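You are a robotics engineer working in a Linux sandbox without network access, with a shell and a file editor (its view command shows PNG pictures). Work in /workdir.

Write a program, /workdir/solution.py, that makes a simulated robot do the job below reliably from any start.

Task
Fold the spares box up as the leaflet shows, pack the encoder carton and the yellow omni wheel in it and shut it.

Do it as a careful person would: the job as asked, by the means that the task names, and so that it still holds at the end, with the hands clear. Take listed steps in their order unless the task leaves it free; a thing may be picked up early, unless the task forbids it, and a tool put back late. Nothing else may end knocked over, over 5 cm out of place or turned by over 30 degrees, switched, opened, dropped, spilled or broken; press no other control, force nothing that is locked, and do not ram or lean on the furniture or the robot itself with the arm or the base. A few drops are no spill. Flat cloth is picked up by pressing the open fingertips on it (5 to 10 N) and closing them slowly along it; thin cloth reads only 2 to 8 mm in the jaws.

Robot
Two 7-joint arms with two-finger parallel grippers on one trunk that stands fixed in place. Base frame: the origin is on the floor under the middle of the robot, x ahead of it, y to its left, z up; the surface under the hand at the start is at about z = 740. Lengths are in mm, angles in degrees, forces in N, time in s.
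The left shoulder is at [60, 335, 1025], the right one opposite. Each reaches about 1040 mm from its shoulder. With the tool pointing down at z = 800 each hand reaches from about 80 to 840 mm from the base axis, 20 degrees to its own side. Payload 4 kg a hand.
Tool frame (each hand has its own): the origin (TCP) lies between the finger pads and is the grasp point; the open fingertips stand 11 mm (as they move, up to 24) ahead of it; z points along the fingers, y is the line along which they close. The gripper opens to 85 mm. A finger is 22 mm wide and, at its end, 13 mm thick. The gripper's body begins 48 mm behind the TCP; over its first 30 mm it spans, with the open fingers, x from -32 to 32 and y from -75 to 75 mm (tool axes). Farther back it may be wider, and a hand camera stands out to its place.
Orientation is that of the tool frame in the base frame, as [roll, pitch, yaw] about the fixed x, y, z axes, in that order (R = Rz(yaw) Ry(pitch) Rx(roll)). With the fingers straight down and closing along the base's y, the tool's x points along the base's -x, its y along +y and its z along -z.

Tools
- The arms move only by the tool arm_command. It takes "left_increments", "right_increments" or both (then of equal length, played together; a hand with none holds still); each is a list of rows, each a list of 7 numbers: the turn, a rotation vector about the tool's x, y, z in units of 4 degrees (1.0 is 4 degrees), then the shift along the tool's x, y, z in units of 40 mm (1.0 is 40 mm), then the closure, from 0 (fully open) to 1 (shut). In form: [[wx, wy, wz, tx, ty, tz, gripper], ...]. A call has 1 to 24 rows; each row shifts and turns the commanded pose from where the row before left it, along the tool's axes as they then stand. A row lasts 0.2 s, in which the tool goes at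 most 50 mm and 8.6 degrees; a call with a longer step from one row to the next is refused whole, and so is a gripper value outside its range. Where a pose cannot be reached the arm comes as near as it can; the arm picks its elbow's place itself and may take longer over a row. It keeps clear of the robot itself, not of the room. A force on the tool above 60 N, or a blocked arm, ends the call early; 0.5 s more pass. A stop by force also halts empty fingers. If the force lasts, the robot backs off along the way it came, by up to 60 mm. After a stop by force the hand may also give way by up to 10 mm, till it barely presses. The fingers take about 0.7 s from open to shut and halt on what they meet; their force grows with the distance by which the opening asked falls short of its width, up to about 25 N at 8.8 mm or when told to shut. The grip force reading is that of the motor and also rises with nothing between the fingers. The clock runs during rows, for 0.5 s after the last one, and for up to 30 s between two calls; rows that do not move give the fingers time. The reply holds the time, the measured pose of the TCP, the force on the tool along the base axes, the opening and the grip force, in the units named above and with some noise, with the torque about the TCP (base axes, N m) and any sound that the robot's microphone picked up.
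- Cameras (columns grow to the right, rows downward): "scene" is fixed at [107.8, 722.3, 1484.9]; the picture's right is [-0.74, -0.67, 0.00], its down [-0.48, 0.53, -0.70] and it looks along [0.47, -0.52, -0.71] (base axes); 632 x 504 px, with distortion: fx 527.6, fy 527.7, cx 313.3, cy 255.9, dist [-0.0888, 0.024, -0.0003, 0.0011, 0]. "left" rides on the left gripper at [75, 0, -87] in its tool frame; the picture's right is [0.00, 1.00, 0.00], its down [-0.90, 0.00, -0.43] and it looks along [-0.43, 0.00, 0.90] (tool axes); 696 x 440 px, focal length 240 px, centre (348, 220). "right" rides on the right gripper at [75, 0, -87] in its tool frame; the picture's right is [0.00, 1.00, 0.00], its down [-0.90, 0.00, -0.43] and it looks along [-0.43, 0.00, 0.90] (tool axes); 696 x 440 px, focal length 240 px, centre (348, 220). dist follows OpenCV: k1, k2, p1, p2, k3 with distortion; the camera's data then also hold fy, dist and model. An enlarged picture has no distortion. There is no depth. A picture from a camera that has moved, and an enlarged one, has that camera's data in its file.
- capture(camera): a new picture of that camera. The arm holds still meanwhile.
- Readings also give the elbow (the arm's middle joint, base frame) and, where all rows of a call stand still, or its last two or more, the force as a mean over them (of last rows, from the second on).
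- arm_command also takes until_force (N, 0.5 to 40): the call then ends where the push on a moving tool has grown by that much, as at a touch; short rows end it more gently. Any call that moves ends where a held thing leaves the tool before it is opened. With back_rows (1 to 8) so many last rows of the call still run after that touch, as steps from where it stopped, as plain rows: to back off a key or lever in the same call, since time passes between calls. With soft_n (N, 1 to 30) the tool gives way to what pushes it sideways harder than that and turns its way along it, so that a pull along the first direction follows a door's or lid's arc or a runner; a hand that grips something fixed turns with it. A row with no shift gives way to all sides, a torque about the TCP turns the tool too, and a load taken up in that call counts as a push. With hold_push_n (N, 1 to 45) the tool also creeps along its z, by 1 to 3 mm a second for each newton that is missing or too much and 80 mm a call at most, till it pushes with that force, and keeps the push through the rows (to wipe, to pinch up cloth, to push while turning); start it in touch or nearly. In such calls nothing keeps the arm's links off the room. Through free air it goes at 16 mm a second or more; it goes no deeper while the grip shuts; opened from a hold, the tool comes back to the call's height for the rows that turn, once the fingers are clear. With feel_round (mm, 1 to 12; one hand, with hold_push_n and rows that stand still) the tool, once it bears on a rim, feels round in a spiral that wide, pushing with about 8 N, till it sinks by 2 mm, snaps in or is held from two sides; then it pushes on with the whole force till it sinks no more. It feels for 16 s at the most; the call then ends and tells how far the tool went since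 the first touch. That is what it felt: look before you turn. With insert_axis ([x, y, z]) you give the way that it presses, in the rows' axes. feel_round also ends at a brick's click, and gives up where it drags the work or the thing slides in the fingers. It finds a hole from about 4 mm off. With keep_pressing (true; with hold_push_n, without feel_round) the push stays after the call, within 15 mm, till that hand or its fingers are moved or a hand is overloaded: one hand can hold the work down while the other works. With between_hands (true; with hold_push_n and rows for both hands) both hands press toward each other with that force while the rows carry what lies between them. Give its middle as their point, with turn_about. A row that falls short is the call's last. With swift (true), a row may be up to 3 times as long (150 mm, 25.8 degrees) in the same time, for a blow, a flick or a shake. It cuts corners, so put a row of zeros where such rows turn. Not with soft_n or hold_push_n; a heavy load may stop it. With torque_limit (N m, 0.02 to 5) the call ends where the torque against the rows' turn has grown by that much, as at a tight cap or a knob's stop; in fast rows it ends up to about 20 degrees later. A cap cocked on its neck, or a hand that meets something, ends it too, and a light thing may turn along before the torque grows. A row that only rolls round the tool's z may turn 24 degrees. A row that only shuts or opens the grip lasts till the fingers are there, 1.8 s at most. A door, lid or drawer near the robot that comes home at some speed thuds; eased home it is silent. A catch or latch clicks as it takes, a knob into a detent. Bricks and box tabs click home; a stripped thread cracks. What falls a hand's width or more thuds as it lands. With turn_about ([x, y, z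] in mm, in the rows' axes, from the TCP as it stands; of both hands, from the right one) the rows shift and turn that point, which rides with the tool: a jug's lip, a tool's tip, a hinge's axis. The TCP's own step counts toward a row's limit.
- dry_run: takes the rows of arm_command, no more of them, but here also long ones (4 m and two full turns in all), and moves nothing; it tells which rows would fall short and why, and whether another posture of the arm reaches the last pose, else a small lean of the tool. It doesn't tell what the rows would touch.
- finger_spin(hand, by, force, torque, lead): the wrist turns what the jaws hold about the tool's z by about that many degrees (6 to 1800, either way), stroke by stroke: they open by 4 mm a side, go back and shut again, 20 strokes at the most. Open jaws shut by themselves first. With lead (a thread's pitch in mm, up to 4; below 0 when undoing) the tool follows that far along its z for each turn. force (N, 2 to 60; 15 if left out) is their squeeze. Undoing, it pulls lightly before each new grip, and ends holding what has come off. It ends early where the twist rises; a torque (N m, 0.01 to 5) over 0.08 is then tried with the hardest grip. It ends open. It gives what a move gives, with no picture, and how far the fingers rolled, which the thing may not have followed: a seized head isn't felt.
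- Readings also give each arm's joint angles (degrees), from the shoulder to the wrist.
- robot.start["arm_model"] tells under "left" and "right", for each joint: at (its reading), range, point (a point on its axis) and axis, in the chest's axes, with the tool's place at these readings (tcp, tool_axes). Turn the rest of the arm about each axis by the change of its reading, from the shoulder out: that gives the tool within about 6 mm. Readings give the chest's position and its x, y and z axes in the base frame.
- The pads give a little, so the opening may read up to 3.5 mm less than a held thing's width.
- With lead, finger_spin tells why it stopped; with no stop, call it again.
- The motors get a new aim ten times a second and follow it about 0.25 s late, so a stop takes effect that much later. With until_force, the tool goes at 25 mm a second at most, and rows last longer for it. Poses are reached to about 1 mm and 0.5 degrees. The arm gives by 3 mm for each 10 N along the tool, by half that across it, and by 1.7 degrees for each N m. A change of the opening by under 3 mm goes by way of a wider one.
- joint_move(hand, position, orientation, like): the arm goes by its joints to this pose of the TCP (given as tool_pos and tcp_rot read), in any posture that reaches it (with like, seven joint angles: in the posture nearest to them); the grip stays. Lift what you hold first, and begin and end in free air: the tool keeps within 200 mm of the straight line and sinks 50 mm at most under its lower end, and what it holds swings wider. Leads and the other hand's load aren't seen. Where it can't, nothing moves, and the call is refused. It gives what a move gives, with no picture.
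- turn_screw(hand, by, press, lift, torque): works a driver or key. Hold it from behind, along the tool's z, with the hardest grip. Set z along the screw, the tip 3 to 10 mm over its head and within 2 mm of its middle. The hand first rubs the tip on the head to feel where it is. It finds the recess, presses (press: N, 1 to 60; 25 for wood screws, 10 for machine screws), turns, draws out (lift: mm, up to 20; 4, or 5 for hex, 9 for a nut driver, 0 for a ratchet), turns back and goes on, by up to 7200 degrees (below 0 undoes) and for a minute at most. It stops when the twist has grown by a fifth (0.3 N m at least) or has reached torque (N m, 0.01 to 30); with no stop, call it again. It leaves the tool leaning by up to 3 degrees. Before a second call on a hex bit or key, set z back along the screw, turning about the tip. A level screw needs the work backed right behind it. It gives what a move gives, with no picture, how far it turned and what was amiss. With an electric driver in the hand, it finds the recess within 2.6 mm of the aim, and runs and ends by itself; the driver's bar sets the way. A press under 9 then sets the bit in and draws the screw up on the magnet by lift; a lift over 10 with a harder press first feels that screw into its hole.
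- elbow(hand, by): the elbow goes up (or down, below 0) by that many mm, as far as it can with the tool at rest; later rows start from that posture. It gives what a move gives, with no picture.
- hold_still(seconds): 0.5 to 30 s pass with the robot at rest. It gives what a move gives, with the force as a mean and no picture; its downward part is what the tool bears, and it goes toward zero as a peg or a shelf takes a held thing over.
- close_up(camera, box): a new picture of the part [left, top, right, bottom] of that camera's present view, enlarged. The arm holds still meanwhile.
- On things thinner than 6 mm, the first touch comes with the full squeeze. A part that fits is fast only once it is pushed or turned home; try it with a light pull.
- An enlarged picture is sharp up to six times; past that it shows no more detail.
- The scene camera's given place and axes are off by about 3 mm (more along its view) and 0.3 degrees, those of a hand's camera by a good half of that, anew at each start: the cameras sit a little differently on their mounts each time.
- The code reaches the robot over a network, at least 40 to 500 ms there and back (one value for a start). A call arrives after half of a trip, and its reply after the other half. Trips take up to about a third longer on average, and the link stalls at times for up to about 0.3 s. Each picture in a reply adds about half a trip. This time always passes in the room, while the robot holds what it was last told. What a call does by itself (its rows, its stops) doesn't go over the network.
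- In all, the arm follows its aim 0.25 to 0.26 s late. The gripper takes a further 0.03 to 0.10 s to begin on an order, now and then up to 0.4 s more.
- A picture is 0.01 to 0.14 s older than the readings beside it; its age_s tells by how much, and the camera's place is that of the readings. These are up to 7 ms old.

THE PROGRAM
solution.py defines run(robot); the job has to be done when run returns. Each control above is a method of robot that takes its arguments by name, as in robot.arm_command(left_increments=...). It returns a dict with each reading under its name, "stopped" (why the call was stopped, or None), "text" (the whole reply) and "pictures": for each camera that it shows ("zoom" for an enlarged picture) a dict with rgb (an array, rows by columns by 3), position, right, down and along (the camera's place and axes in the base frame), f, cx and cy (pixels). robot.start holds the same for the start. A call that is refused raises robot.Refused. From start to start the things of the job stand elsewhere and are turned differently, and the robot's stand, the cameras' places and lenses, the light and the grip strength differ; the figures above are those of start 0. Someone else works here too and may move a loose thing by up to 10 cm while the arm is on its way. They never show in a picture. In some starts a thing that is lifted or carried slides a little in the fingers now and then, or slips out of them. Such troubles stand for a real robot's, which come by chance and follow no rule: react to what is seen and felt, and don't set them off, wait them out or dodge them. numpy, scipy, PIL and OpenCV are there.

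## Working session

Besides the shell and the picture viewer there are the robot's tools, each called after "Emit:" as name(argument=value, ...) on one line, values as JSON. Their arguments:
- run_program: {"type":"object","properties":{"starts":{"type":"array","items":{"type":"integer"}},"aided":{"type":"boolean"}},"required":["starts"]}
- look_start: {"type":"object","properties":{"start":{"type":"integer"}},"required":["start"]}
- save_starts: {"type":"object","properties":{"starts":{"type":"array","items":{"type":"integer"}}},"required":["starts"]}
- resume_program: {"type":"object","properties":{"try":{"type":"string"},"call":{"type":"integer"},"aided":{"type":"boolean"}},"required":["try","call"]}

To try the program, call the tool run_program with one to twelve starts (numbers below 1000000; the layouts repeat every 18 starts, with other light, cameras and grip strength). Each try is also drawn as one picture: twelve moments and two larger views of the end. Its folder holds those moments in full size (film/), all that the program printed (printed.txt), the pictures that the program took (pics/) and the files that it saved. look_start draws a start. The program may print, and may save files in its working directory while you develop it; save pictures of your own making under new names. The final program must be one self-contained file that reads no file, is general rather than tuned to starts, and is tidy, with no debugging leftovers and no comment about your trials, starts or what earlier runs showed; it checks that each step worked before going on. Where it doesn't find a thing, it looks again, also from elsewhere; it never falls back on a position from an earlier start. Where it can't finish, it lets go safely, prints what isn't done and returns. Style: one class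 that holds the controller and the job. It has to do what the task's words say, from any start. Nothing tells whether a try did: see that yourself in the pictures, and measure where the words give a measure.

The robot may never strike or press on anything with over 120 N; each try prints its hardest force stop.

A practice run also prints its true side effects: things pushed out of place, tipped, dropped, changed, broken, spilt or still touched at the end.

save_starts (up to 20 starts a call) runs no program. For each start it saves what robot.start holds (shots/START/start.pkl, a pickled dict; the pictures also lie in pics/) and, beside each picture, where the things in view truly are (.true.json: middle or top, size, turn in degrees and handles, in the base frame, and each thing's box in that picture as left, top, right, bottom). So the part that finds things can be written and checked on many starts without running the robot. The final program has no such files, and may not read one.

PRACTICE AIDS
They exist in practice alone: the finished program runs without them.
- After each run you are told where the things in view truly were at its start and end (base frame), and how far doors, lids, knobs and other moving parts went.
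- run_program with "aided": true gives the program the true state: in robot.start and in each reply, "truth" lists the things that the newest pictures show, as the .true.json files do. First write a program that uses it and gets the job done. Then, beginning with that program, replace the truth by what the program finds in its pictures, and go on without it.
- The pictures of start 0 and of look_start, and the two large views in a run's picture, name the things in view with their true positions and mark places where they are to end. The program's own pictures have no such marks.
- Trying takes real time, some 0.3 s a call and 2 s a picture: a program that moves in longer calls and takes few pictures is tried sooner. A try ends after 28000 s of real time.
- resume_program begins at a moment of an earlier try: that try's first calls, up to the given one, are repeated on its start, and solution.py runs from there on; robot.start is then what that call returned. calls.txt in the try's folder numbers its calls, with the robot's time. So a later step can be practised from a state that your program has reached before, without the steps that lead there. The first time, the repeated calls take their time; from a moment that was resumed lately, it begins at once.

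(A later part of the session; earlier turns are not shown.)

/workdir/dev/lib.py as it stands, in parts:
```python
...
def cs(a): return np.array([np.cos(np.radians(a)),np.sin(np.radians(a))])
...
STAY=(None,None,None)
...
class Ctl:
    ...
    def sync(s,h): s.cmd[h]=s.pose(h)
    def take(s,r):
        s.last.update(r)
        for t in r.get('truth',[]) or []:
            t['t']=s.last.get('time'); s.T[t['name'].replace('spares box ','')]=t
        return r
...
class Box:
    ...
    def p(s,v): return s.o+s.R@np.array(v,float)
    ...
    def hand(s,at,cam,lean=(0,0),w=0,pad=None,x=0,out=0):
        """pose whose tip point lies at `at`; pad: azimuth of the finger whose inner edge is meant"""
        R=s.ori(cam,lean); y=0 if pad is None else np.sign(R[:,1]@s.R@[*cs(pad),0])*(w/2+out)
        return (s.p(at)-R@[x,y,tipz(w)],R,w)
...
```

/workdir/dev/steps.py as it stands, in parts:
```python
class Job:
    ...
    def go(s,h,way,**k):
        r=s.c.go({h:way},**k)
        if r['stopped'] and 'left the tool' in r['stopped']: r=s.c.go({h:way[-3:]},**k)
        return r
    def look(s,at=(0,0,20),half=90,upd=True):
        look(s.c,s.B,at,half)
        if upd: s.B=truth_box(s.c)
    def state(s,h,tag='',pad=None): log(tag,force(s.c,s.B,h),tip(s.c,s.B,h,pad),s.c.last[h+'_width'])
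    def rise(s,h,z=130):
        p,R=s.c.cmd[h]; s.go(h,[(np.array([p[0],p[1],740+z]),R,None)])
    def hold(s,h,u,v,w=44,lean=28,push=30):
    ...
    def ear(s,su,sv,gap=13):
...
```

View /workdir/tmp/m.png

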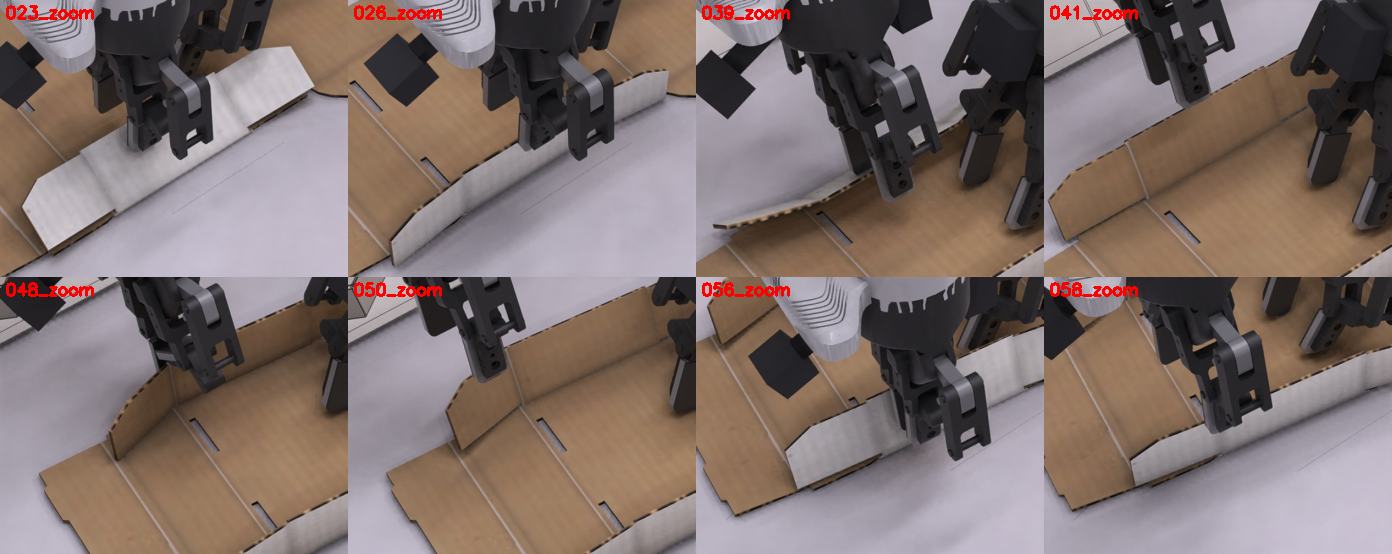

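```bash
cd /workdir; ls; ls dev runs; cat dev/lib.py; cat dev/steps.py; cat dev/e5.py
```

```text
dev
pics
runs
shots
solution.py
start0
tmp
dev:
e1.py
e2.py
e3.py
e4.py
e5.py
lib.py
mont.py
rect.py
show.sh
steps.py

runs:
002_start6
003_start4
004_start4
005_start4
006_start4
007_start4
008_start4
009_start4
010_start4
011_start4
012_start4
013_start4
014_start15
015_start15
016_start15
import numpy as np, json, time, cv2
from scipy.spatial.transform import Rotation as Rot
np.set_printoptions(precision=1, suppress=True, linewidth=200)
LOG=open('log.txt','w')
def log(*a): print(*a,file=LOG,flush=True)
def cs(a): return np.array([np.cos(np.radians(a)),np.sin(np.radians(a))])
def unit(v):
    v=np.asarray(v,float); return v/np.linalg.norm(v)
def frame(z, x):
    z=unit(z); x=np.asarray(x,float); x=unit(x-z*(x@z)); return np.column_stack([x,np.cross(z,x),z])
def tipz(w): return 11+np.sqrt(57.15**2-(w/2-5.2)**2)-np.sqrt(57.15**2-(42.6-5.2)**2)
AZ0={'left':-37.,'right':37.}; SIDE={'left':1,'right':-1}
def split(R,h):
    z=R[:,2]; ax=np.cross([0,0,-1],z); n=np.linalg.norm(ax)
    sw=ax/n*np.degrees(np.arctan2(n,-z[2])) if n>1e-9 else np.zeros(3)
    x=Rot.from_rotvec(-sw,degrees=True).apply(R[:,0])
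    az=np.degrees(np.arctan2(x[1],x[0]))
    return np.array([sw[0],sw[1],(az-AZ0[h]+180)%360-180+AZ0[h]])
def join(v):
    return Rot.from_rotvec([v[0],v[1],0],degrees=True).as_matrix()@frame([0,0,-1],[*cs(v[2]),0])
STAY=(None,None,None)
class Short(Exception): pass
class Ctl:
    def __init__(s, robot):
        s.r=robot; s.last=dict(robot.start); s.cmd={}; s.w={}; s.T={}; s.scene=robot.start.get('pictures',{}).get('scene')
        s.take(robot.start)
        for h in ('left','right'):
            s.sync(h); w=s.last[h+'_width']; s.w[h]=0. if w<2 else 85. if w>83 else w
    def sync(s,h): s.cmd[h]=s.pose(h)
    def take(s,r):
        s.last.update(r)
        for t in r.get('truth',[]) or []:
            t['t']=s.last.get('time'); s.T[t['name'].replace('spares box ','')]=t
        return r
    def pose(s,h):
        return np.array(s.last[h+'_tool_pos'],float), Rot.from_euler('xyz',s.last[h+'_tcp_rot'],degrees=True).as_matrix()
    def rows(s,h,poses):
        p,R=s.cmd[h]; out=[]
        for q,Q,w in poses:
            out.append([*(Rot.from_matrix(R.T@Q).as_rotvec(degrees=True)/4),*(R.T@(q-p)/40),np.clip(1-w/85.,0,1)]); p,R=q,Q
        return [[float(x) for x in r] for r in out]
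    def interp(s,h,way,step,turn):
        p,R=s.cmd[h]; w=s.w[h]; out=[]
        for q,Q,v in way:
            q=p if q is None else np.asarray(q,float); Q=R if Q is None else Q
            if v is not None: w=v
            a,b=split(R,h),split(Q,h); rv=np.array([np.linalg.norm((b-a)[:2]),abs(b-a)[2]*1.05])
            n=int(max(1,np.ceil(np.linalg.norm(q-p)/step-1e-6),np.ceil(np.linalg.norm(rv)/turn-1e-6)))
            for i in range(1,n+1): out.append((p+(q-p)*i/n,join(a+(b-a)*i/n),w))
            p,R=q,Q
        return out
    def go(s,ways,step=40,turn=8,**kw):
        P={h:s.interp(h,w,step,turn) for h,w in ways.items()}
        n=max(len(v) for v in P.values())
        for h in P: P[h]+= [P[h][-1]]*(n-len(P[h]))
        for i in range(0,n,24):
            r=s.take(s.r.arm_command(**{h+'_increments':s.rows(h,P[h][i:i+24]) for h in P},**kw))
            for h in P:
                q,Q,w=P[h][i:i+24][-1]; s.cmd[h]=(q,Q); s.w[h]=w
            extra=[l for l in r['text'].split('\n') if not l.startswith(('left_','right_','time','chest','left joints','right joints'))]
            if extra: log('   !!',r['time'],[e[:200] for e in extra])
            if 'out of reach' in r['text']: raise Short()
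            if r['stopped']:
                for h in P: s.sync(h)
                break
        return r
    def ready(s,h,y=300,z=950,cam=-90):
        k=SIDE[h]; R=frame([0,0,-1],[*cs(-k*cam),0]); j1=np.degrees(np.arctan2(335-y,390))
        s.take(s.r.joint_move(hand=h,position=[450,k*y,z],orientation=list(Rot.from_matrix(R).as_euler('xyz',degrees=True)),like=[j1,28,0,90,0,62,cam-j1]))
        s.sync(h)
    def angles(s):
        ab=lambda k:''.join(w[0] for w in k.split()).upper()
        b=s.T['spares box']
        log('    >>',s.last['time'],' '.join(f"{ab(k)}={v['now']:.0f}"+('' if v['t']==s.last['time'] else '?') for k,v in sorted(s.T.items()) if 'now' in v and abs(v['now'])>.6), b['centre'], b['yaw'], b['tilt'])

class Box:
    """u points away from the robot, v to the lid"""
    def __init__(s,x,y,yaw,z=740.):
        s.o=np.array([x,y,z],float); u=np.array([*cs(yaw),0]); v=np.array([*cs(yaw+90),0]); s.yaw=yaw
        s.flip=1 if u[0]>0 else -1
        s.R=np.column_stack([u*s.flip,v,[0,0,1]])
        s.F,s.L=('right','left') if v[1]>0 else ('left','right')
    def p(s,v): return s.o+s.R@np.array(v,float)
    def inv(s,p): return s.R.T@(np.asarray(p,float)-s.o)
    def ori(s,cam,lean=(0,0)):
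        l=s.R@[lean[0],lean[1],0]
        return Rot.from_rotvec([-l[1],l[0],0],degrees=True).as_matrix()@frame([0,0,-1],s.R@[*cs(cam),0])
    def hand(s,at,cam,lean=(0,0),w=0,pad=None,x=0,out=0):
        """pose whose tip point lies at `at`; pad: azimuth of the finger whose inner edge is meant"""
        R=s.ori(cam,lean); y=0 if pad is None else np.sign(R[:,1]@s.R@[*cs(pad),0])*(w/2+out)
        return (s.p(at)-R@[x,y,tipz(w)],R,w)
    def name(s,su): return 'right' if su*s.flip>0 else 'left'

def truth_box(c):
    b=c.T['spares box']
    return Box(b['centre'][0],b['centre'][1],b['yaw'])
def tip(c,B,h,pad=None,x=0):
    p,R=c.pose(h); w=c.last[h+'_width']; y=0 if pad is None else np.sign(R[:,1]@B.R@[*cs(pad),0])*w/2
    return B.inv(p+R@[x,y,tipz(w)])
def force(c,B,h): return B.R.T@c.last[h+'_mean force']
def look(c,B,at=(0,0,20),half=75):
    if c.scene is None: c.scene=c.take(c.r.capture(camera='scene'))['pictures']['scene']
    C=c.scene; d=B.p(at)-C['position']; z=d@C['along']
    u=C['cx']+C['f']*(d@C['right'])/z; v=C['cy']+C['f']*(d@C['down'])/z
    h=half/z*C['f']
    c.take(c.r.close_up(camera='scene',box=[int(max(0,u-h*1.25)),int(max(0,v-h)),int(min(631,u+h*1.25)),int(min(503,v+h))]))
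    c.angles()
class Job:
    def __init__(s,robot):
        s.c=Ctl(robot); s.B=truth_box(s.c); s.F,s.L=s.B.F,s.B.L
    def go(s,h,way,**k):
        r=s.c.go({h:way},**k)
        if r['stopped'] and 'left the tool' in r['stopped']: r=s.c.go({h:way[-3:]},**k)
        return r
    def look(s,at=(0,0,20),half=90,upd=True):
        look(s.c,s.B,at,half)
        if upd: s.B=truth_box(s.c)
    def state(s,h,tag='',pad=None): log(tag,force(s.c,s.B,h),tip(s.c,s.B,h,pad),s.c.last[h+'_width'])
    def rise(s,h,z=130):
        p,R=s.c.cmd[h]; s.go(h,[(np.array([p[0],p[1],740+z]),R,None)])
    def hold(s,h,u,v,w=44,lean=28,push=30):
        k=1 if h==s.L else -1
        H=lambda z:s.B.hand((u,v,z),90*k,(0,k*lean),w,x=11)
        s.go(h,[H(90),H(10)])
        z=-6
        for i in range(4):
            s.go(h,[H(z)]*3,step=8); f=force(s.c,s.B,h)[2]
            if f>push-4: break
            z-=(push-f)/2.2
        s.state(h,'hold')
    def side(s,su,top=150,test=False):
        c=s.c; h=s.F; pad=90-90*su
        def P(x,z,w=85,lean=3,y=-15): return s.B.hand((su*x,y,z),-90,(su*lean,0),w,pad)
        def arc(th,d,w=85,lean=3): return P(81.5+(47-d)*cs(th)[0],(47-d*.5)*cs(th)[1],w,lean)
        def A(a,r=37,w=30): return P(79+r*cs(a)[0],1.5+r*cs(a)[1],w,10)
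        s.go(h,[P(136,90),P(136,6)])
        s.go(h,[P(x,-2.5) for x in (136,134,130,126,122,118,116,116)]+[arc(t,13) for t in (3,8,14,21,29,37,45)]+[arc(55,9,70),arc(65,7,55,5),arc(75,7,40,7),A(90,39,30),STAY,STAY])
        s.state(h,'side90',pad)
        if test:
            for k in range(2):
                s.go(h,[A(a) for a in (100,110,120,130,141)]+[STAY]*2,step=10); s.state(h,'135',pad)
                s.look((su*70,0,20),upd=False)
                if k==0: c.take(c.r.hold_still(seconds=8)); s.state(h,'135',pad)
                s.go(h,[A(a) for a in (120,100,80,60)],step=15); s.look((su*70,0,20),upd=False)
        s.go(h,[A(a) for a in np.linspace(100,top+8,6)]+[STAY]*2,step=10); s.state(h,'top',pad)
        s.look((su*70,0,20),upd=False)
        s.go(h,[A(a) for a in (130,110,90,70)]+[P(100,70,30,10)],step=15)
        s.look((su*70,0,20))
    def ear(s,su,sv,gap=13):
        h=s.L if sv>0 else s.F; pad=90+90*su
        def P(x,y,z,w): return s.B.hand((su*x,sv*y,z),90*sv,(su*5,0),w,pad)
        w=62; z=24
        s.go(h,[P(128,90,90,w),P(128,90,z,w)])
        s.go(h,[P(98,90,z,w),P(78,86,z,w),P(64,74,z,w),P(56,58,z,w),P(56,42,z,w),P(58,32,z,w),STAY,STAY],step=12)
        s.state(h,'ear',pad)
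        s.go(h,[P(87-v+(v-gap)*.0,30,z,v) if v<32 else P(58,30,z,v) for v in (50,40,31,25,19,gap)]+[STAY]*3); s.state(h,'squeeze',pad)
        s.look((su*60,sv*50,20),upd=False)
        s.go(h,[P(64,32,z,32),P(56,36,z,50),P(54,45,z+5,55),P(54,62,z+10,55),P(54,70,90,55)],step=15)
        s.look((su*60,sv*50,20))
def run(robot):
    j=Job(robot); c=j.c
    c.ready('left'); c.ready('right')
    j.hold(j.L,10,48)
    j.side(-1,test=True)
    j.rise(j.F); j.rise(j.L,60)
    j.hold(j.L,-10,48)
    j.side(1,top=145)
    j.rise(j.F)
    j.ear(1,-1); j.ear(-1,-1)
```

View /workdir/start0/pics/000_scene.png

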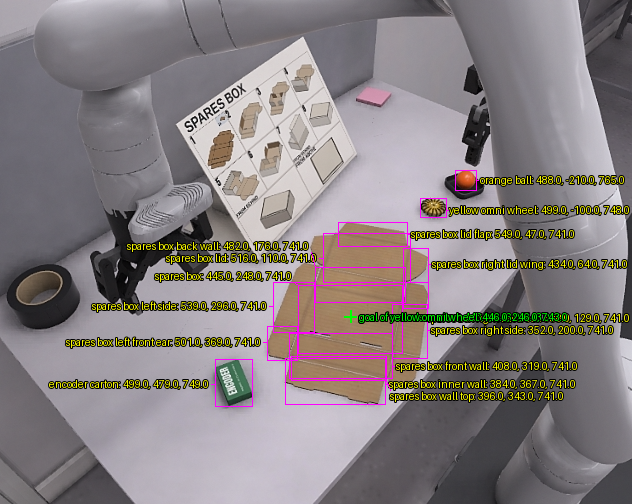

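```bash
cd /workdir; ls tmp runs/016_start15 runs/016_start15/pics; cat runs/016_start15/log.txt; cat runs/016_start15/calls.txt | cut -c1-150; cat dev/mont.py dev/rect.py dev/show.sh
```

```text
runs/016_start15:
calls.txt
film
film.png
log.txt
pics
printed.txt
solution.py

runs/016_start15/pics:
000_left.json
000_left.png
000_right.json
000_right.png
000_scene.json
000_scene.png
012_zoom.json
012_zoom.png
016_zoom.json
016_zoom.png
018_zoom.json
018_zoom.png
021_zoom.json
021_zoom.png
023_zoom.json
023_zoom.png
026_zoom.json
026_zoom.png
039_zoom.json
039_zoom.png
041_zoom.json
041_zoom.png
048_zoom.json
048_zoom.png
050_zoom.json
050_zoom.png
056_zoom.json
056_zoom.png
058_zoom.json
058_zoom.png

tmp:
a.png
b.png
geom.py
grid_left0.png
grid_left1.png
grid_right0.png
grid_right1.png
grid_scene0.png
grid_scene1.png
m.png
m1.png
hold [-4.1  2.7 28.6] [10.6 37.7  6.8] 46.2
side90 [-3.4 -2.4  9.9] [-82.8 -14.5  44.9] 30.5
135 [-2.4  0.7  3.7] [-52.2 -15.   25.3] 29.9
    >> 31.4 RBE=-1 RFE=-1 RS=135 [469.0, -99.0, 741.0] 179.0 0
135 [-2.1  0.8  3.7] [-52.  -15.   25.2] 29.9
    >> 42.0 RBE=-1 RFE=-1 RS=80 [469.0, -99.0, 741.0] 179.0 0
135 [-1.6 -0.1  3.1] [-52.2 -15.5  25.7] 30.2
    >> 44.9 RBE=-2 RFE=-2 RS=135 [469.0, -99.0, 741.0] 179.0 0
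    >> 46.7 RBE=-1 RFE=-1 RS=80 [469.0, -99.0, 741.0] 179.0 0
top [-7.1 -4.  13.7] [-49.9 -15.6  20.9] 30.7
    >> 49.7 RBE=-19 RFE=-19 RS=144 [469.0, -99.0, 741.0] 179.0 0
    >> 52.4 RBE=-7 RFE=-7 RS=83 [469.0, -99.0, 741.0] 179.0 0
   !! 55.7 ['stopped in row 2 (right hand): the held thing left the tool; the commanded pose is now the measured one']
hold [-3.5  2.7 29.5] [-9.5 38.7  6.9] 46.0
side90 [ 3.6 -2.1  9.2] [ 83.8 -16.4  46.9] 31.3
top [ 4.8 -0.9  8.8] [ 49.9 -15.1  23.8] 31.4
    >> 70.8 LBE=-13 LFE=-14 LS=141 RBE=-7 RFE=-7 RS=83 [465.0, -98.0, 741.0] -180.0 0
    >> 73.3 LBE=-1 LFE=-1 LS=74 RBE=-7 RFE=-7 RS=83 [466.0, -98.0, 741.0] -180.0 0
ear [  9.4 -18.1   2.1] [ 61.9 -44.7  24.8] 66.3
squeeze [ 3.2 -2.2  3.2] [ 65.8 -30.5  28. ] 31.6
    >> 83.2 BW=1 IW=1 LBE=-2 LFE=24 LS=95 RBE=-7 RFE=-7 RS=82 [472.0, -106.0, 741.0] 174.0 0
    >> 86.1 BW=1 IW=1 LBE=-2 LFE=24 LS=74 RBE=-7 RFE=-7 RS=82 [472.0, -106.0, 741.0] 174.0 0
ear [-3.  -2.2  3.2] [-58.  -33.1  26.3] 65.7
squeeze [-2.  -0.3 -0. ] [-76.2 -30.4  23. ] 13.8
    >> 94.9 BW=1 IW=1 LBE=-2 LFE=24 LS=74 RBE=-7 RFE=3 RS=105 [476.0, -109.0, 741.0] 172.0 0
    >> 98.4 BW=1 IW=1? LBE=-2 LFE=24 LS=74 RBE=-8 RFE=3 RS=83 [479.0, -107.0, 741.0] 170.0 0
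1 13.1 s joint_move
2 15.8 s joint_move
3 17.9 s arm_command
4 19.5 s arm_command
5 20.8 s arm_command
6 24.3 s arm_command
7 29.3 s arm_command
8 31.4 s arm_command
9 31.6 s close_up
10 40.5 s hold_still
11 42.0 s arm_command
12 42.2 s close_up
13 44.9 s arm_command
14 45.1 s close_up
15 46.7 s arm_command
16 46.9 s close_up
17 49.7 s arm_command
18 49.9 s close_up
19 52.4 s arm_command
20 52.6 s close_up
21 54.5 s arm_command
22 55.7 s arm_command
23 56.7 s arm_command
24 58.2 s arm_command
25 59.7 s arm_command
26 61.1 s arm_command
27 63.5 s arm_command
28 68.5 s arm_command
29 70.8 s arm_command
30 71.1 s close_up
31 73.3 s arm_command
32 73.5 s close_up
33 74.6 s arm_command
34 76.5 s arm_command
35 80.6 s arm_command
36 83.2 s arm_command
37 83.4 s close_up
38 86.1 s arm_command
39 86.3 s close_up
40 88.9 s arm_command
41 92.4 s arm_command
42 94.9 s arm_command
43 95.1 s close_up
44 98.4 s arm_command
45 98.6 s close_up
import sys,glob,cv2,numpy as np
# usage: mont.py run pattern cols [scale] [first] [last]
d=sys.argv[1]
if d=='last': d=sorted(glob.glob('runs/*'))[-1]
elif not d.startswith('runs'): d=glob.glob(f'runs/{int(d):03d}_*')[0]
f=sorted(glob.glob(f'{d}/{sys.argv[2]}.png')); cols=int(sys.argv[3]); sc=float(sys.argv[4]) if len(sys.argv)>4 else 1
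if len(sys.argv)>5: f=f[int(sys.argv[5]):(int(sys.argv[6]) if len(sys.argv)>6 else None)]
ims=[]
for x in f:
    im=cv2.imread(x); im=cv2.resize(im,None,fx=sc,fy=sc,interpolation=cv2.INTER_AREA)
    cv2.putText(im,x.split('/')[-1][:-4],(5,18),0,.55,(0,0,255),2); ims.append(im)
H=max(i.shape[0] for i in ims);W=max(i.shape[1] for i in ims)
rows=(len(ims)+cols-1)//cols; g=np.zeros((H*rows,W*cols,3),np.uint8)
for k,i in enumerate(ims): g[k//cols*H:k//cols*H+i.shape[0],k%cols*W:k%cols*W+i.shape[1]]=i
cv2.imwrite('tmp/m.png',g); print(d,len(ims),g.shape)
import json,cv2,numpy as np
def load(p):
    C={k:(np.array(v) if isinstance(v,list) else v) for k,v in json.load(open(p+'.json')).items()}; C['bgr']=cv2.imread(p+'.png'); return C
def rect(C,o,a,b,ra,rb,s):
    A,Bv=np.meshgrid(np.arange(ra[0],ra[1],1/s),np.arange(rb[1],rb[0],-1/s))
    d=np.array(o)+A[...,None]*np.array(a)+Bv[...,None]*np.array(b)-C['position']; z=d@C['along']
    im=cv2.remap(C['bgr'],(C['cx']+C['f']*(d@C['right'])/z-.5).astype('f4'),(C['cy']+C['f']*(d@C['down'])/z-.5).astype('f4'),cv2.INTER_CUBIC)
    return im
def grid(im,ra,rb,s,st=20):
    ov=im.copy()
    for x in range(int(np.ceil(ra[0]/st)*st),ra[1],st):
        u=int((x-ra[0])*s); cv2.line(ov,(u,0),(u,im.shape[0]),(0,255,255),1); cv2.putText(im,str(x),(u-10,12),0,.35,(0,0,255),1)
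    for y in range(int(np.ceil(rb[0]/st)*st),rb[1],st):
        v=int((rb[1]-y)*s); cv2.line(ov,(0,v),(im.shape[1],v),(0,255,255),1); cv2.putText(im,str(y),(2,v),0,.35,(0,0,255),1)
    return cv2.addWeighted(ov,.25,im,.75,0)
d=$(ls -d runs/* | tail -1); date; cut -c1-260 $d/log.txt | tail -n ${1:-80}; tail -5 $d/printed.txt | cut -c1-300
```

```bash
cd /workdir; python3 dev/mont.py 16 'pics/*zoom' 3 0.7 6; ls runs/*/pics | grep -c zoom; ls pics; cat shots/15/pics/000_scene.true.json | head -c 5000
```

```text
runs/016_start15 6 (706, 1326, 3)
176
{"time_s": 0.0, "things": [{"name": "spares box", "centre": [464.0, -99.0, 741.0], "size": [163.0, 113.0, 3.0], "yaw": 180.0, "tilt": 0, "foot_top_z": [740.0, 743.0], "box": [214, 246, 293, 308]}, {"name": "encoder carton", "centre": [416.0, 211.0, 749.0], "size": [66.0, 40.0, 18.0], "yaw": 123.0, "tilt": 0, "foot_top_z": [740.0, 758.0], "box": [125, 342, 161, 378]}, {"name": "spares box inside", "top": [464.0, -101.0, 743.0], "size": [136.0, 76.0], "yaw": 180.0}, {"name": "yellow omni wheel", "centre": [292.0, -497.0, 748.0], "size": [56.0, 56.0, 16.0], "yaw": 161.0, "tilt": 0, "foot_top_z": [740.0, 756.0], "box": [406, 227, 424, 244]}, {"name": "spares box left front ear", "centre": [569.0, -17.0, 741.0], "handles": [[560.0, 6.0, 741.0]], "moves": "turns", "axis": [1.0, 0.0, 0.0], "pivot": [570.0, -46.0, 741.0], "now": -0.0, "shut_open": [90.0, 0.0], "box": [188, 256, 215, 278]}, {"name": "spares box inner wall", "centre": [464.0, 34.0, 741.0], "handles": [[464.0, 50.0, 741.0]], "moves": "turns", "axis": [1.0, 0.0, 0.0], "pivot": [464.0, 11.0, 741.0], "now": 0.0, "shut_open": [90.0, 0.0], "box": [180, 278, 232, 330]}, {"name": "spares box wall top", "centre": [464.0, 8.0, 741.0], "moves": "turns", "axis": [1.0, 0.0, 0.0], "pivot":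 [464.0, 4.0, 741.0], "now": -0.0, "shut_open": [90.0, 0.0], "box": [196, 277, 235, 320]}, {"name": "spares box front wall", "centre": [464.0, -19.0, 741.0], "moves": "turns", "axis": [1.0, 0.0, 0.0], "pivot": [464.0, -43.0, 741.0], "now": -0.0, "shut_open": [90.0, 0.0], "box": [197, 267, 253, 320]}, {"name": "spares box left side", "centre": [569.0, -99.0, 741.0], "moves": "turns", "axis": [0.0, -1.0, 0.0], "pivot": [546.0, -99.0, 741.0], "now": -0.0, "shut_open": [90.0, 0.0], "box": [206, 236, 251, 266]}, {"name": "leaflet", "centre": [787.0, -97.0, 873.0], "size": [420.0, 193.0, 265.0], "yaw": -88.0, "tilt": 0, "foot_top_z": [740.0, 1005.0], "box": [70, 89, 266, 265]}, {"name": "spares box right front ear", "centre": [359.0, -17.0, 741.0], "handles": [[364.0, 6.0, 741.0]], "moves": "turns", "axis": [1.0, 0.0, 0.0], "pivot": [358.0, -46.0, 741.0], "now": -0.0, "shut_open": [90.0, 0.0], "box": [233, 308, 266, 332]}, {"name": "spares box left back ear", "centre": [569.0, -179.0, 741.0], "handles": [[559.0, -199.0, 741.0]], "moves": "turns", "axis": [-1.0, 0.0, 0.0], "pivot": [570.0, -153.0, 741.0], "now": 0.0, "shut_open": [90.0, 0.0], "box": [242, 229, 268, 246]}, {"name": "spares box right side", "centre": [359.0, -99.0, 741.0], "moves": "turns", "axis": [0.0, 1.0, 0.0], "pivot": [383.0, -99.0, 741.0], "now": -0.0, "shut_open": [90.0, 0.0], "box": [254, 284, 304, 321]}, {"name": "spares box back wall", "centre": [464.0, -179.0, 741.0], "moves": "turns", "axis": [-1.0, 0.0, 0.0], "pivot": [464.0, -156.0, 741.0], "now": -0.0, "shut_open": [90.0, 0.0], "box": [253, 237, 308, 283]}, {"name": "orange ball", "centre": [456.0, -405.0, 765.0], "size": [43.0, 43.0, 43.0], "yaw": 106.0, "tilt": 0, "foot_top_z": [744.0, 787.0], "box": [340, 206, 356, 222]}, {"name": "spares box right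 back ear", "centre": [359.0, -179.0, 741.0], "handles": [[363.0, -199.0, 741.0]], "moves": "turns", "axis": [-1.0, 0.0, 0.0], "pivot": [358.0, -152.0, 741.0], "now": 0.0, "shut_open": [90.0, 0.0], "box": [293, 273, 318, 295]}]}
```

View /workdir/tmp/m.png

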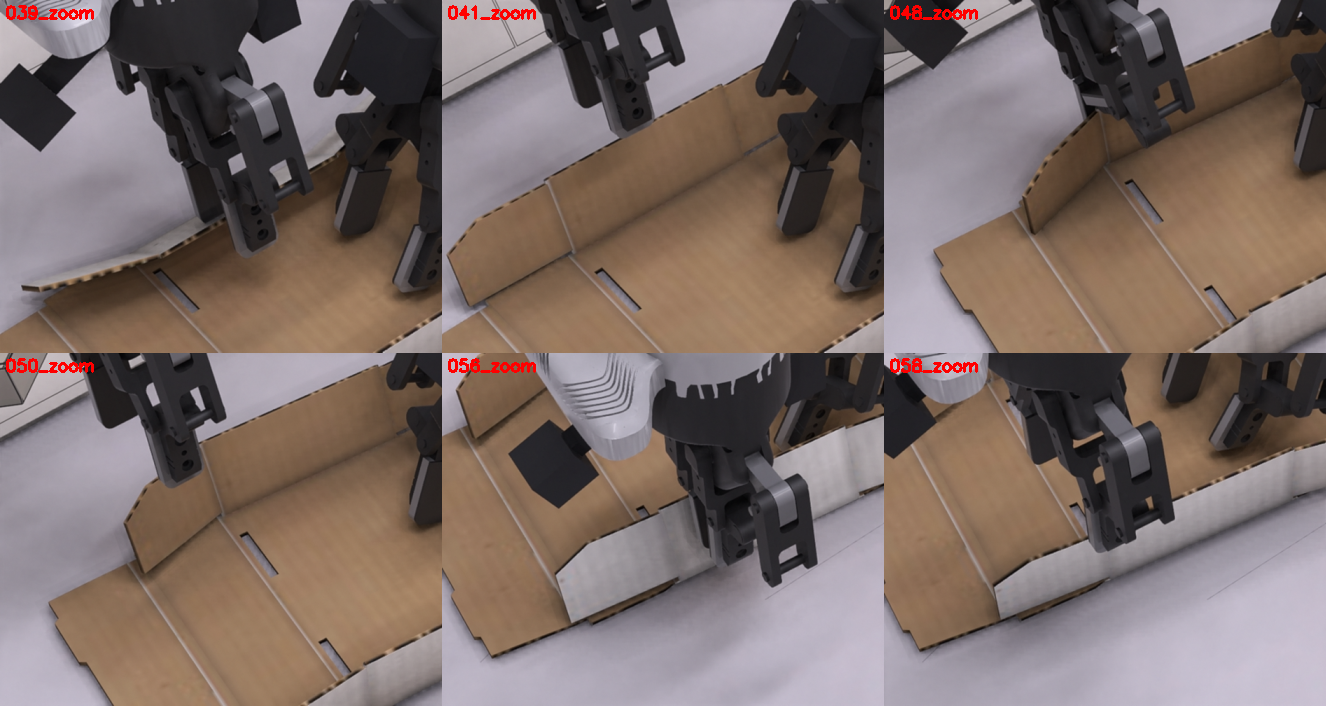

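```bash
cd /workdir; python3 - <<'E'
s=open('dev/steps.py').read()
i=s.index('    def ear(')
s=s[:i]+'''    def ear(s,su,sv,top=160,r=42,wait=10):
        h=s.L if sv>0 else s.F
        def A(a,back=0,z=None):
            c_,s_=cs(a); m=np.array([su*c_,sv*s_]); d=np.array([-su*s_,sv*c_])
            q=np.array([su*83,sv*53.3])+d*r+m*(1.5+11+back)
            return s.B.hand((*q,7+9*s_**2 if z is None else z),90*sv,m*15+[0,sv*5],0)
        s.go(h,[A(-25,z=90),A(-25)])
        s.go(h,[A(a) for a in range(-10,91,20)]+[STAY]*2,step=20); s.state(h,'ear90'); s.look((su*60,sv*50,20),upd=False)
        s.go(h,[A(a) for a in np.linspace(110,top,4)]+[STAY]*wait,step=20); s.state(h,'eartop'); s.look((su*60,sv*50,20),upd=False)
        s.go(h,[A(a) for a in (135,110,85,60)]+[A(60,z=90)],step=25)
        s.look((su*60,sv*50,20))
'''
s=s.replace("s.go(h,[(np.array([p[0],p[1],740+z]),R,None)])","s.go(h,[(np.array([p[0],p[1],740+z]),R,None)]); s.c.sync(h)")
s=s.replace("s.c=Ctl(robot); s.B=","s.c=Ctl(robot)\n        if 'spares box' not in s.c.T or s.c.scene is None: s.c.scene=s.c.take(robot.capture(camera='scene'))['pictures']['scene']\n        s.B=")
open('dev/steps.py','w').write(s)
E
cat > dev/e6.py <<'E'
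def run(robot):
    j=Job(robot); c=j.c
    j.ear(1,-1); j.ear(-1,-1)
    j.rise(j.F,100); j.rise(j.L,100)
    j.hold(j.F,0,-95,push=20)
    j.ear(1,1); j.ear(-1,1)
    j.rise(j.F,100); j.rise(j.L,100)
E
cat dev/lib.py dev/steps.py dev/e6.py > solution.py
```

```text
(no output)
```

Emit:
resume_program(try="016_start15", call=33, aided=true)

```text
start 15: the program crashed; ended at 121 s after 29 calls; force stops 0; side effects: pk box front is still touched; pk box right back ear is still touched; picture: runs/017_start15/film.png
truly, at the start (base frame, mm): spares box middle [464.0, -99.0, 741.0], turned 180.0 degrees; encoder carton middle [416.0, 211.0, 749.0], turned 123.0 degrees; spares box inside top [464.0, -101.0, 743.0], turned 180.0 degrees; yellow omni wheel middle [292.0, -497.0, 748.0], turned 161.0 degrees; spares box left front ear middle [569.0, -17.0, 741.0], turned to -0.0 degrees (shut 90.0, open 0.0); spares box inner wall middle [464.0, 34.0, 741.0], turned to 0.0 degrees (shut 90.0, open 0.0); spares box wall top middle [464.0, 8.0, 741.0], turned to -0.0 degrees (shut 90.0, open 0.0); spares box front wall middle [464.0, -19.0, 741.0], turned to -0.0 degrees (shut 90.0, open 0.0); spares box left side middle [569.0, -99.0, 741.0], turned to -0.0 degrees (shut 90.0, open 0.0); leaflet middle [787.0, -97.0, 873.0], turned -88.0 degrees; spares box right front ear middle [359.0, -17.0, 741.0], turned to -0.0 degrees (shut 90.0, open 0.0); spares box left back ear middle [569.0, -179.0, 741.0], turned to 0.0 degrees (shut 90.0, open 0.0); spares box right side middle [359.0, -99.0, 741.0], turned to -0.0 degrees (shut 90.0, open 0.0); spares box back wall middle [464.0, -179.0, 741.0], turned to -0.0 degrees (shut 90.0, open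 0.0); orange ball middle [456.0, -405.0, 765.0], turned 106.0 degrees; spares box right back ear middle [359.0, -179.0, 741.0], turned to 0.0 degrees (shut 90.0, open 0.0)
truly, at the end (base frame, mm): spares box middle [418.0, -82.0, 741.0], turned 160.0 degrees; encoder carton middle [416.0, 211.0, 749.0], turned 123.0 degrees; spares box inside top [417.0, -84.0, 743.0], turned 160.0 degrees; yellow omni wheel middle [292.0, -497.0, 748.0], turned 161.0 degrees; spares box front wall middle [445.0, -6.0, 741.0], turned to -0.1 degrees (shut 90.0, open 0.0); spares box right back ear middle [293.0, -122.0, 744.0], turned to -0.6 degrees (shut 90.0, open 0.0); spares box wall top middle [454.0, 19.0, 741.0], turned to 0.8 degrees (shut 90.0, open 0.0); spares box inner wall middle [463.0, 44.0, 742.0], turned to -0.0 degrees (shut 90.0, open 0.0); spares box right lid wing middle [276.0, -199.0, 742.0], turned to 0.0 degrees (shut 90.0, open 0.0); spares box left front ear middle [517.0, -62.0, 779.0], turned to 91.5 degrees (shut 90.0, open 0.0); spares box right side middle [319.0, -47.0, 745.0], turned to 7.9 degrees (shut 90.0, open 0.0); spares box back wall middle [391.0, -158.0, 742.0], turned to -0.0 degrees (shut 90.0, open 0.0); spares box right front ear middle [347.0, 31.0, 745.0], turned to -0.3 degrees (shut 90.0, open 0.0); spares box lid middle [366.0, -228.0, 742.0], turned to 0.0 degrees (shut 90.0, open 0.0); spares box left side middle [514.0, -116.0, 754.0], turned to 32.3 degrees (shut 90.0, open 0.0); spares box lid flap middle [342.0, -295.0, 742.0], turned to 0.0 degrees (shut 90.0, open 0.0)
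truly, parts that move: spares box left front ear turns from 90 (shut) to 0 (open) degrees: -0 at the start, -13.1 to 164.5 on the way, 91.5 at the end; spares box inner wall turns from 90 (shut) to 0 (open) degrees: 0 at the start, 0 to 0 on the way, -0 at the end; spares box wall top turns from 90 (shut) to 0 (open) degrees: -0 at the start, -0 to 0.8 on the way, 0.8 at the end; spares box front wall turns from 90 (shut) to 0 (open) degrees: -0 at the start, -0.1 to 0.1 on the way, -0.1 at the end; spares box left side turns from 90 (shut) to 0 (open) degrees: -0 at the start, -0 to 141.3 on the way, 32.3 at the end; spares box right front ear turns from 90 (shut) to 0 (open) degrees: -0 at the start, -0.6 to -0 on the way, -0.3 at the end; spares box left back ear turns from 90 (shut) to 0 (open) degrees: 0 at the start, -13.1 to 0.2 on the way, -1.2 at the end; spares box right side turns from 90 (shut) to 0 (open) degrees: -0 at the start, -0 to 12.1 on the way, 7.9 at the end
Traceback (most recent call last):
  File "solution.py", line 167, in run
    j.ear(1,1); j.ear(-1,1)
                ~~~~~^^^^^^
  File "solution.py", line 158, in ear
    s.go(h,[A(a) for a in range(-10,91,20)]+[STAY]*2,step=20); s.state(h,'ear90'); s.look((su*60,sv*50,20),upd=False)
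    ~~~~^^^^^^^^^^^^^^^^^^^^^^^^^^^^^^^^^^^^^^^^^^^^^^^^^^^^^
  File "solution.py", line 114, in go
    r=s.c.go({h:way},**k)
  File "solution.py", line 62, in go
    if 'out of reach' in r['text']: raise Short()
                                    ^^^^^^^^^^^^^
<run_path>.Short
```

```bash
cd /workdir; sh dev/show.sh; python3 dev/mont.py last 'pics/*zoom' 4 0.55
```

```text
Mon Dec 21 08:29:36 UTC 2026
ear90 [-0.4  0.1  0.1] [ 39.5 -65.8  15.2] 0.0
    >> 78.0 LBE=-1 LFE=95 LS=72 RS=12 [460.0, -97.0, 741.0] -177.0 0
eartop [-0.4 -0.   0.1] [ 55.8 -18.1   7. ] 0.0
    >> 81.9 LBE=-1 LFE=164 LS=66 RS=12 [460.0, -97.0, 741.0] -177.0 0
    >> 84.6 LBE=-1 LFE=92 LS=66 RS=12 [461.0, -97.0, 741.0] -177.0 0
ear90 [0.1 0.2 0.1] [-42.  -65.2  15.7] 0.0
    >> 89.7 LBE=-1 LFE=92 LS=66 RS=10 [461.0, -97.0, 741.0] -177.0 0
eartop [0.1 0.2 0. ] [-57.6 -17.3   7.7] 0.0
    >> 93.6 LBE=-1 LFE=92 LS=66 RS=10 [461.0, -97.0, 741.0] -177.0 0
    >> 96.3 LBE=-1 LFE=92 LS=66 RS=10 [461.0, -97.0, 741.0] -177.0 0
hold [-1.4 -0.9 17. ] [  2.1 -84.    6.8] 46.2
ear90 [-0.3 -0.3  0.1] [40.3 64.7 16.1] 0.1
    >> 109.8 LBE=-1 LFE=92 LS=15 RS=10 WT=1 [418.0, -82.0, 741.0] 160.0 0
eartop [-0.6 -0.2  1.9] [56.6 16.3  9. ] 0.1
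    >> 113.6 LFE=92 LS=9 RS=10 WT=1 [418.0, -82.0, 741.0] 160.0 0
    >> 116.5 LBE=-1 LFE=92 LS=32 RS=10 WT=1 [418.0, -82.0, 742.0] 160.0 0
   !! 121.3 ['right hand out of reach, approached as far as the arm can: row 2 (row 2: joint 4 at its end (1 is at the shoulder); short by 8.0 mm and 3.0 degrees)']
    r=s.c.go({h:way},**k)
  File "solution.py", line 62, in go
    if 'out of reach' in r['text']: raise Short()
                                    ^^^^^^^^^^^^^
<run_path>.Short
runs/017_start15 9 (831, 1392, 3)
```

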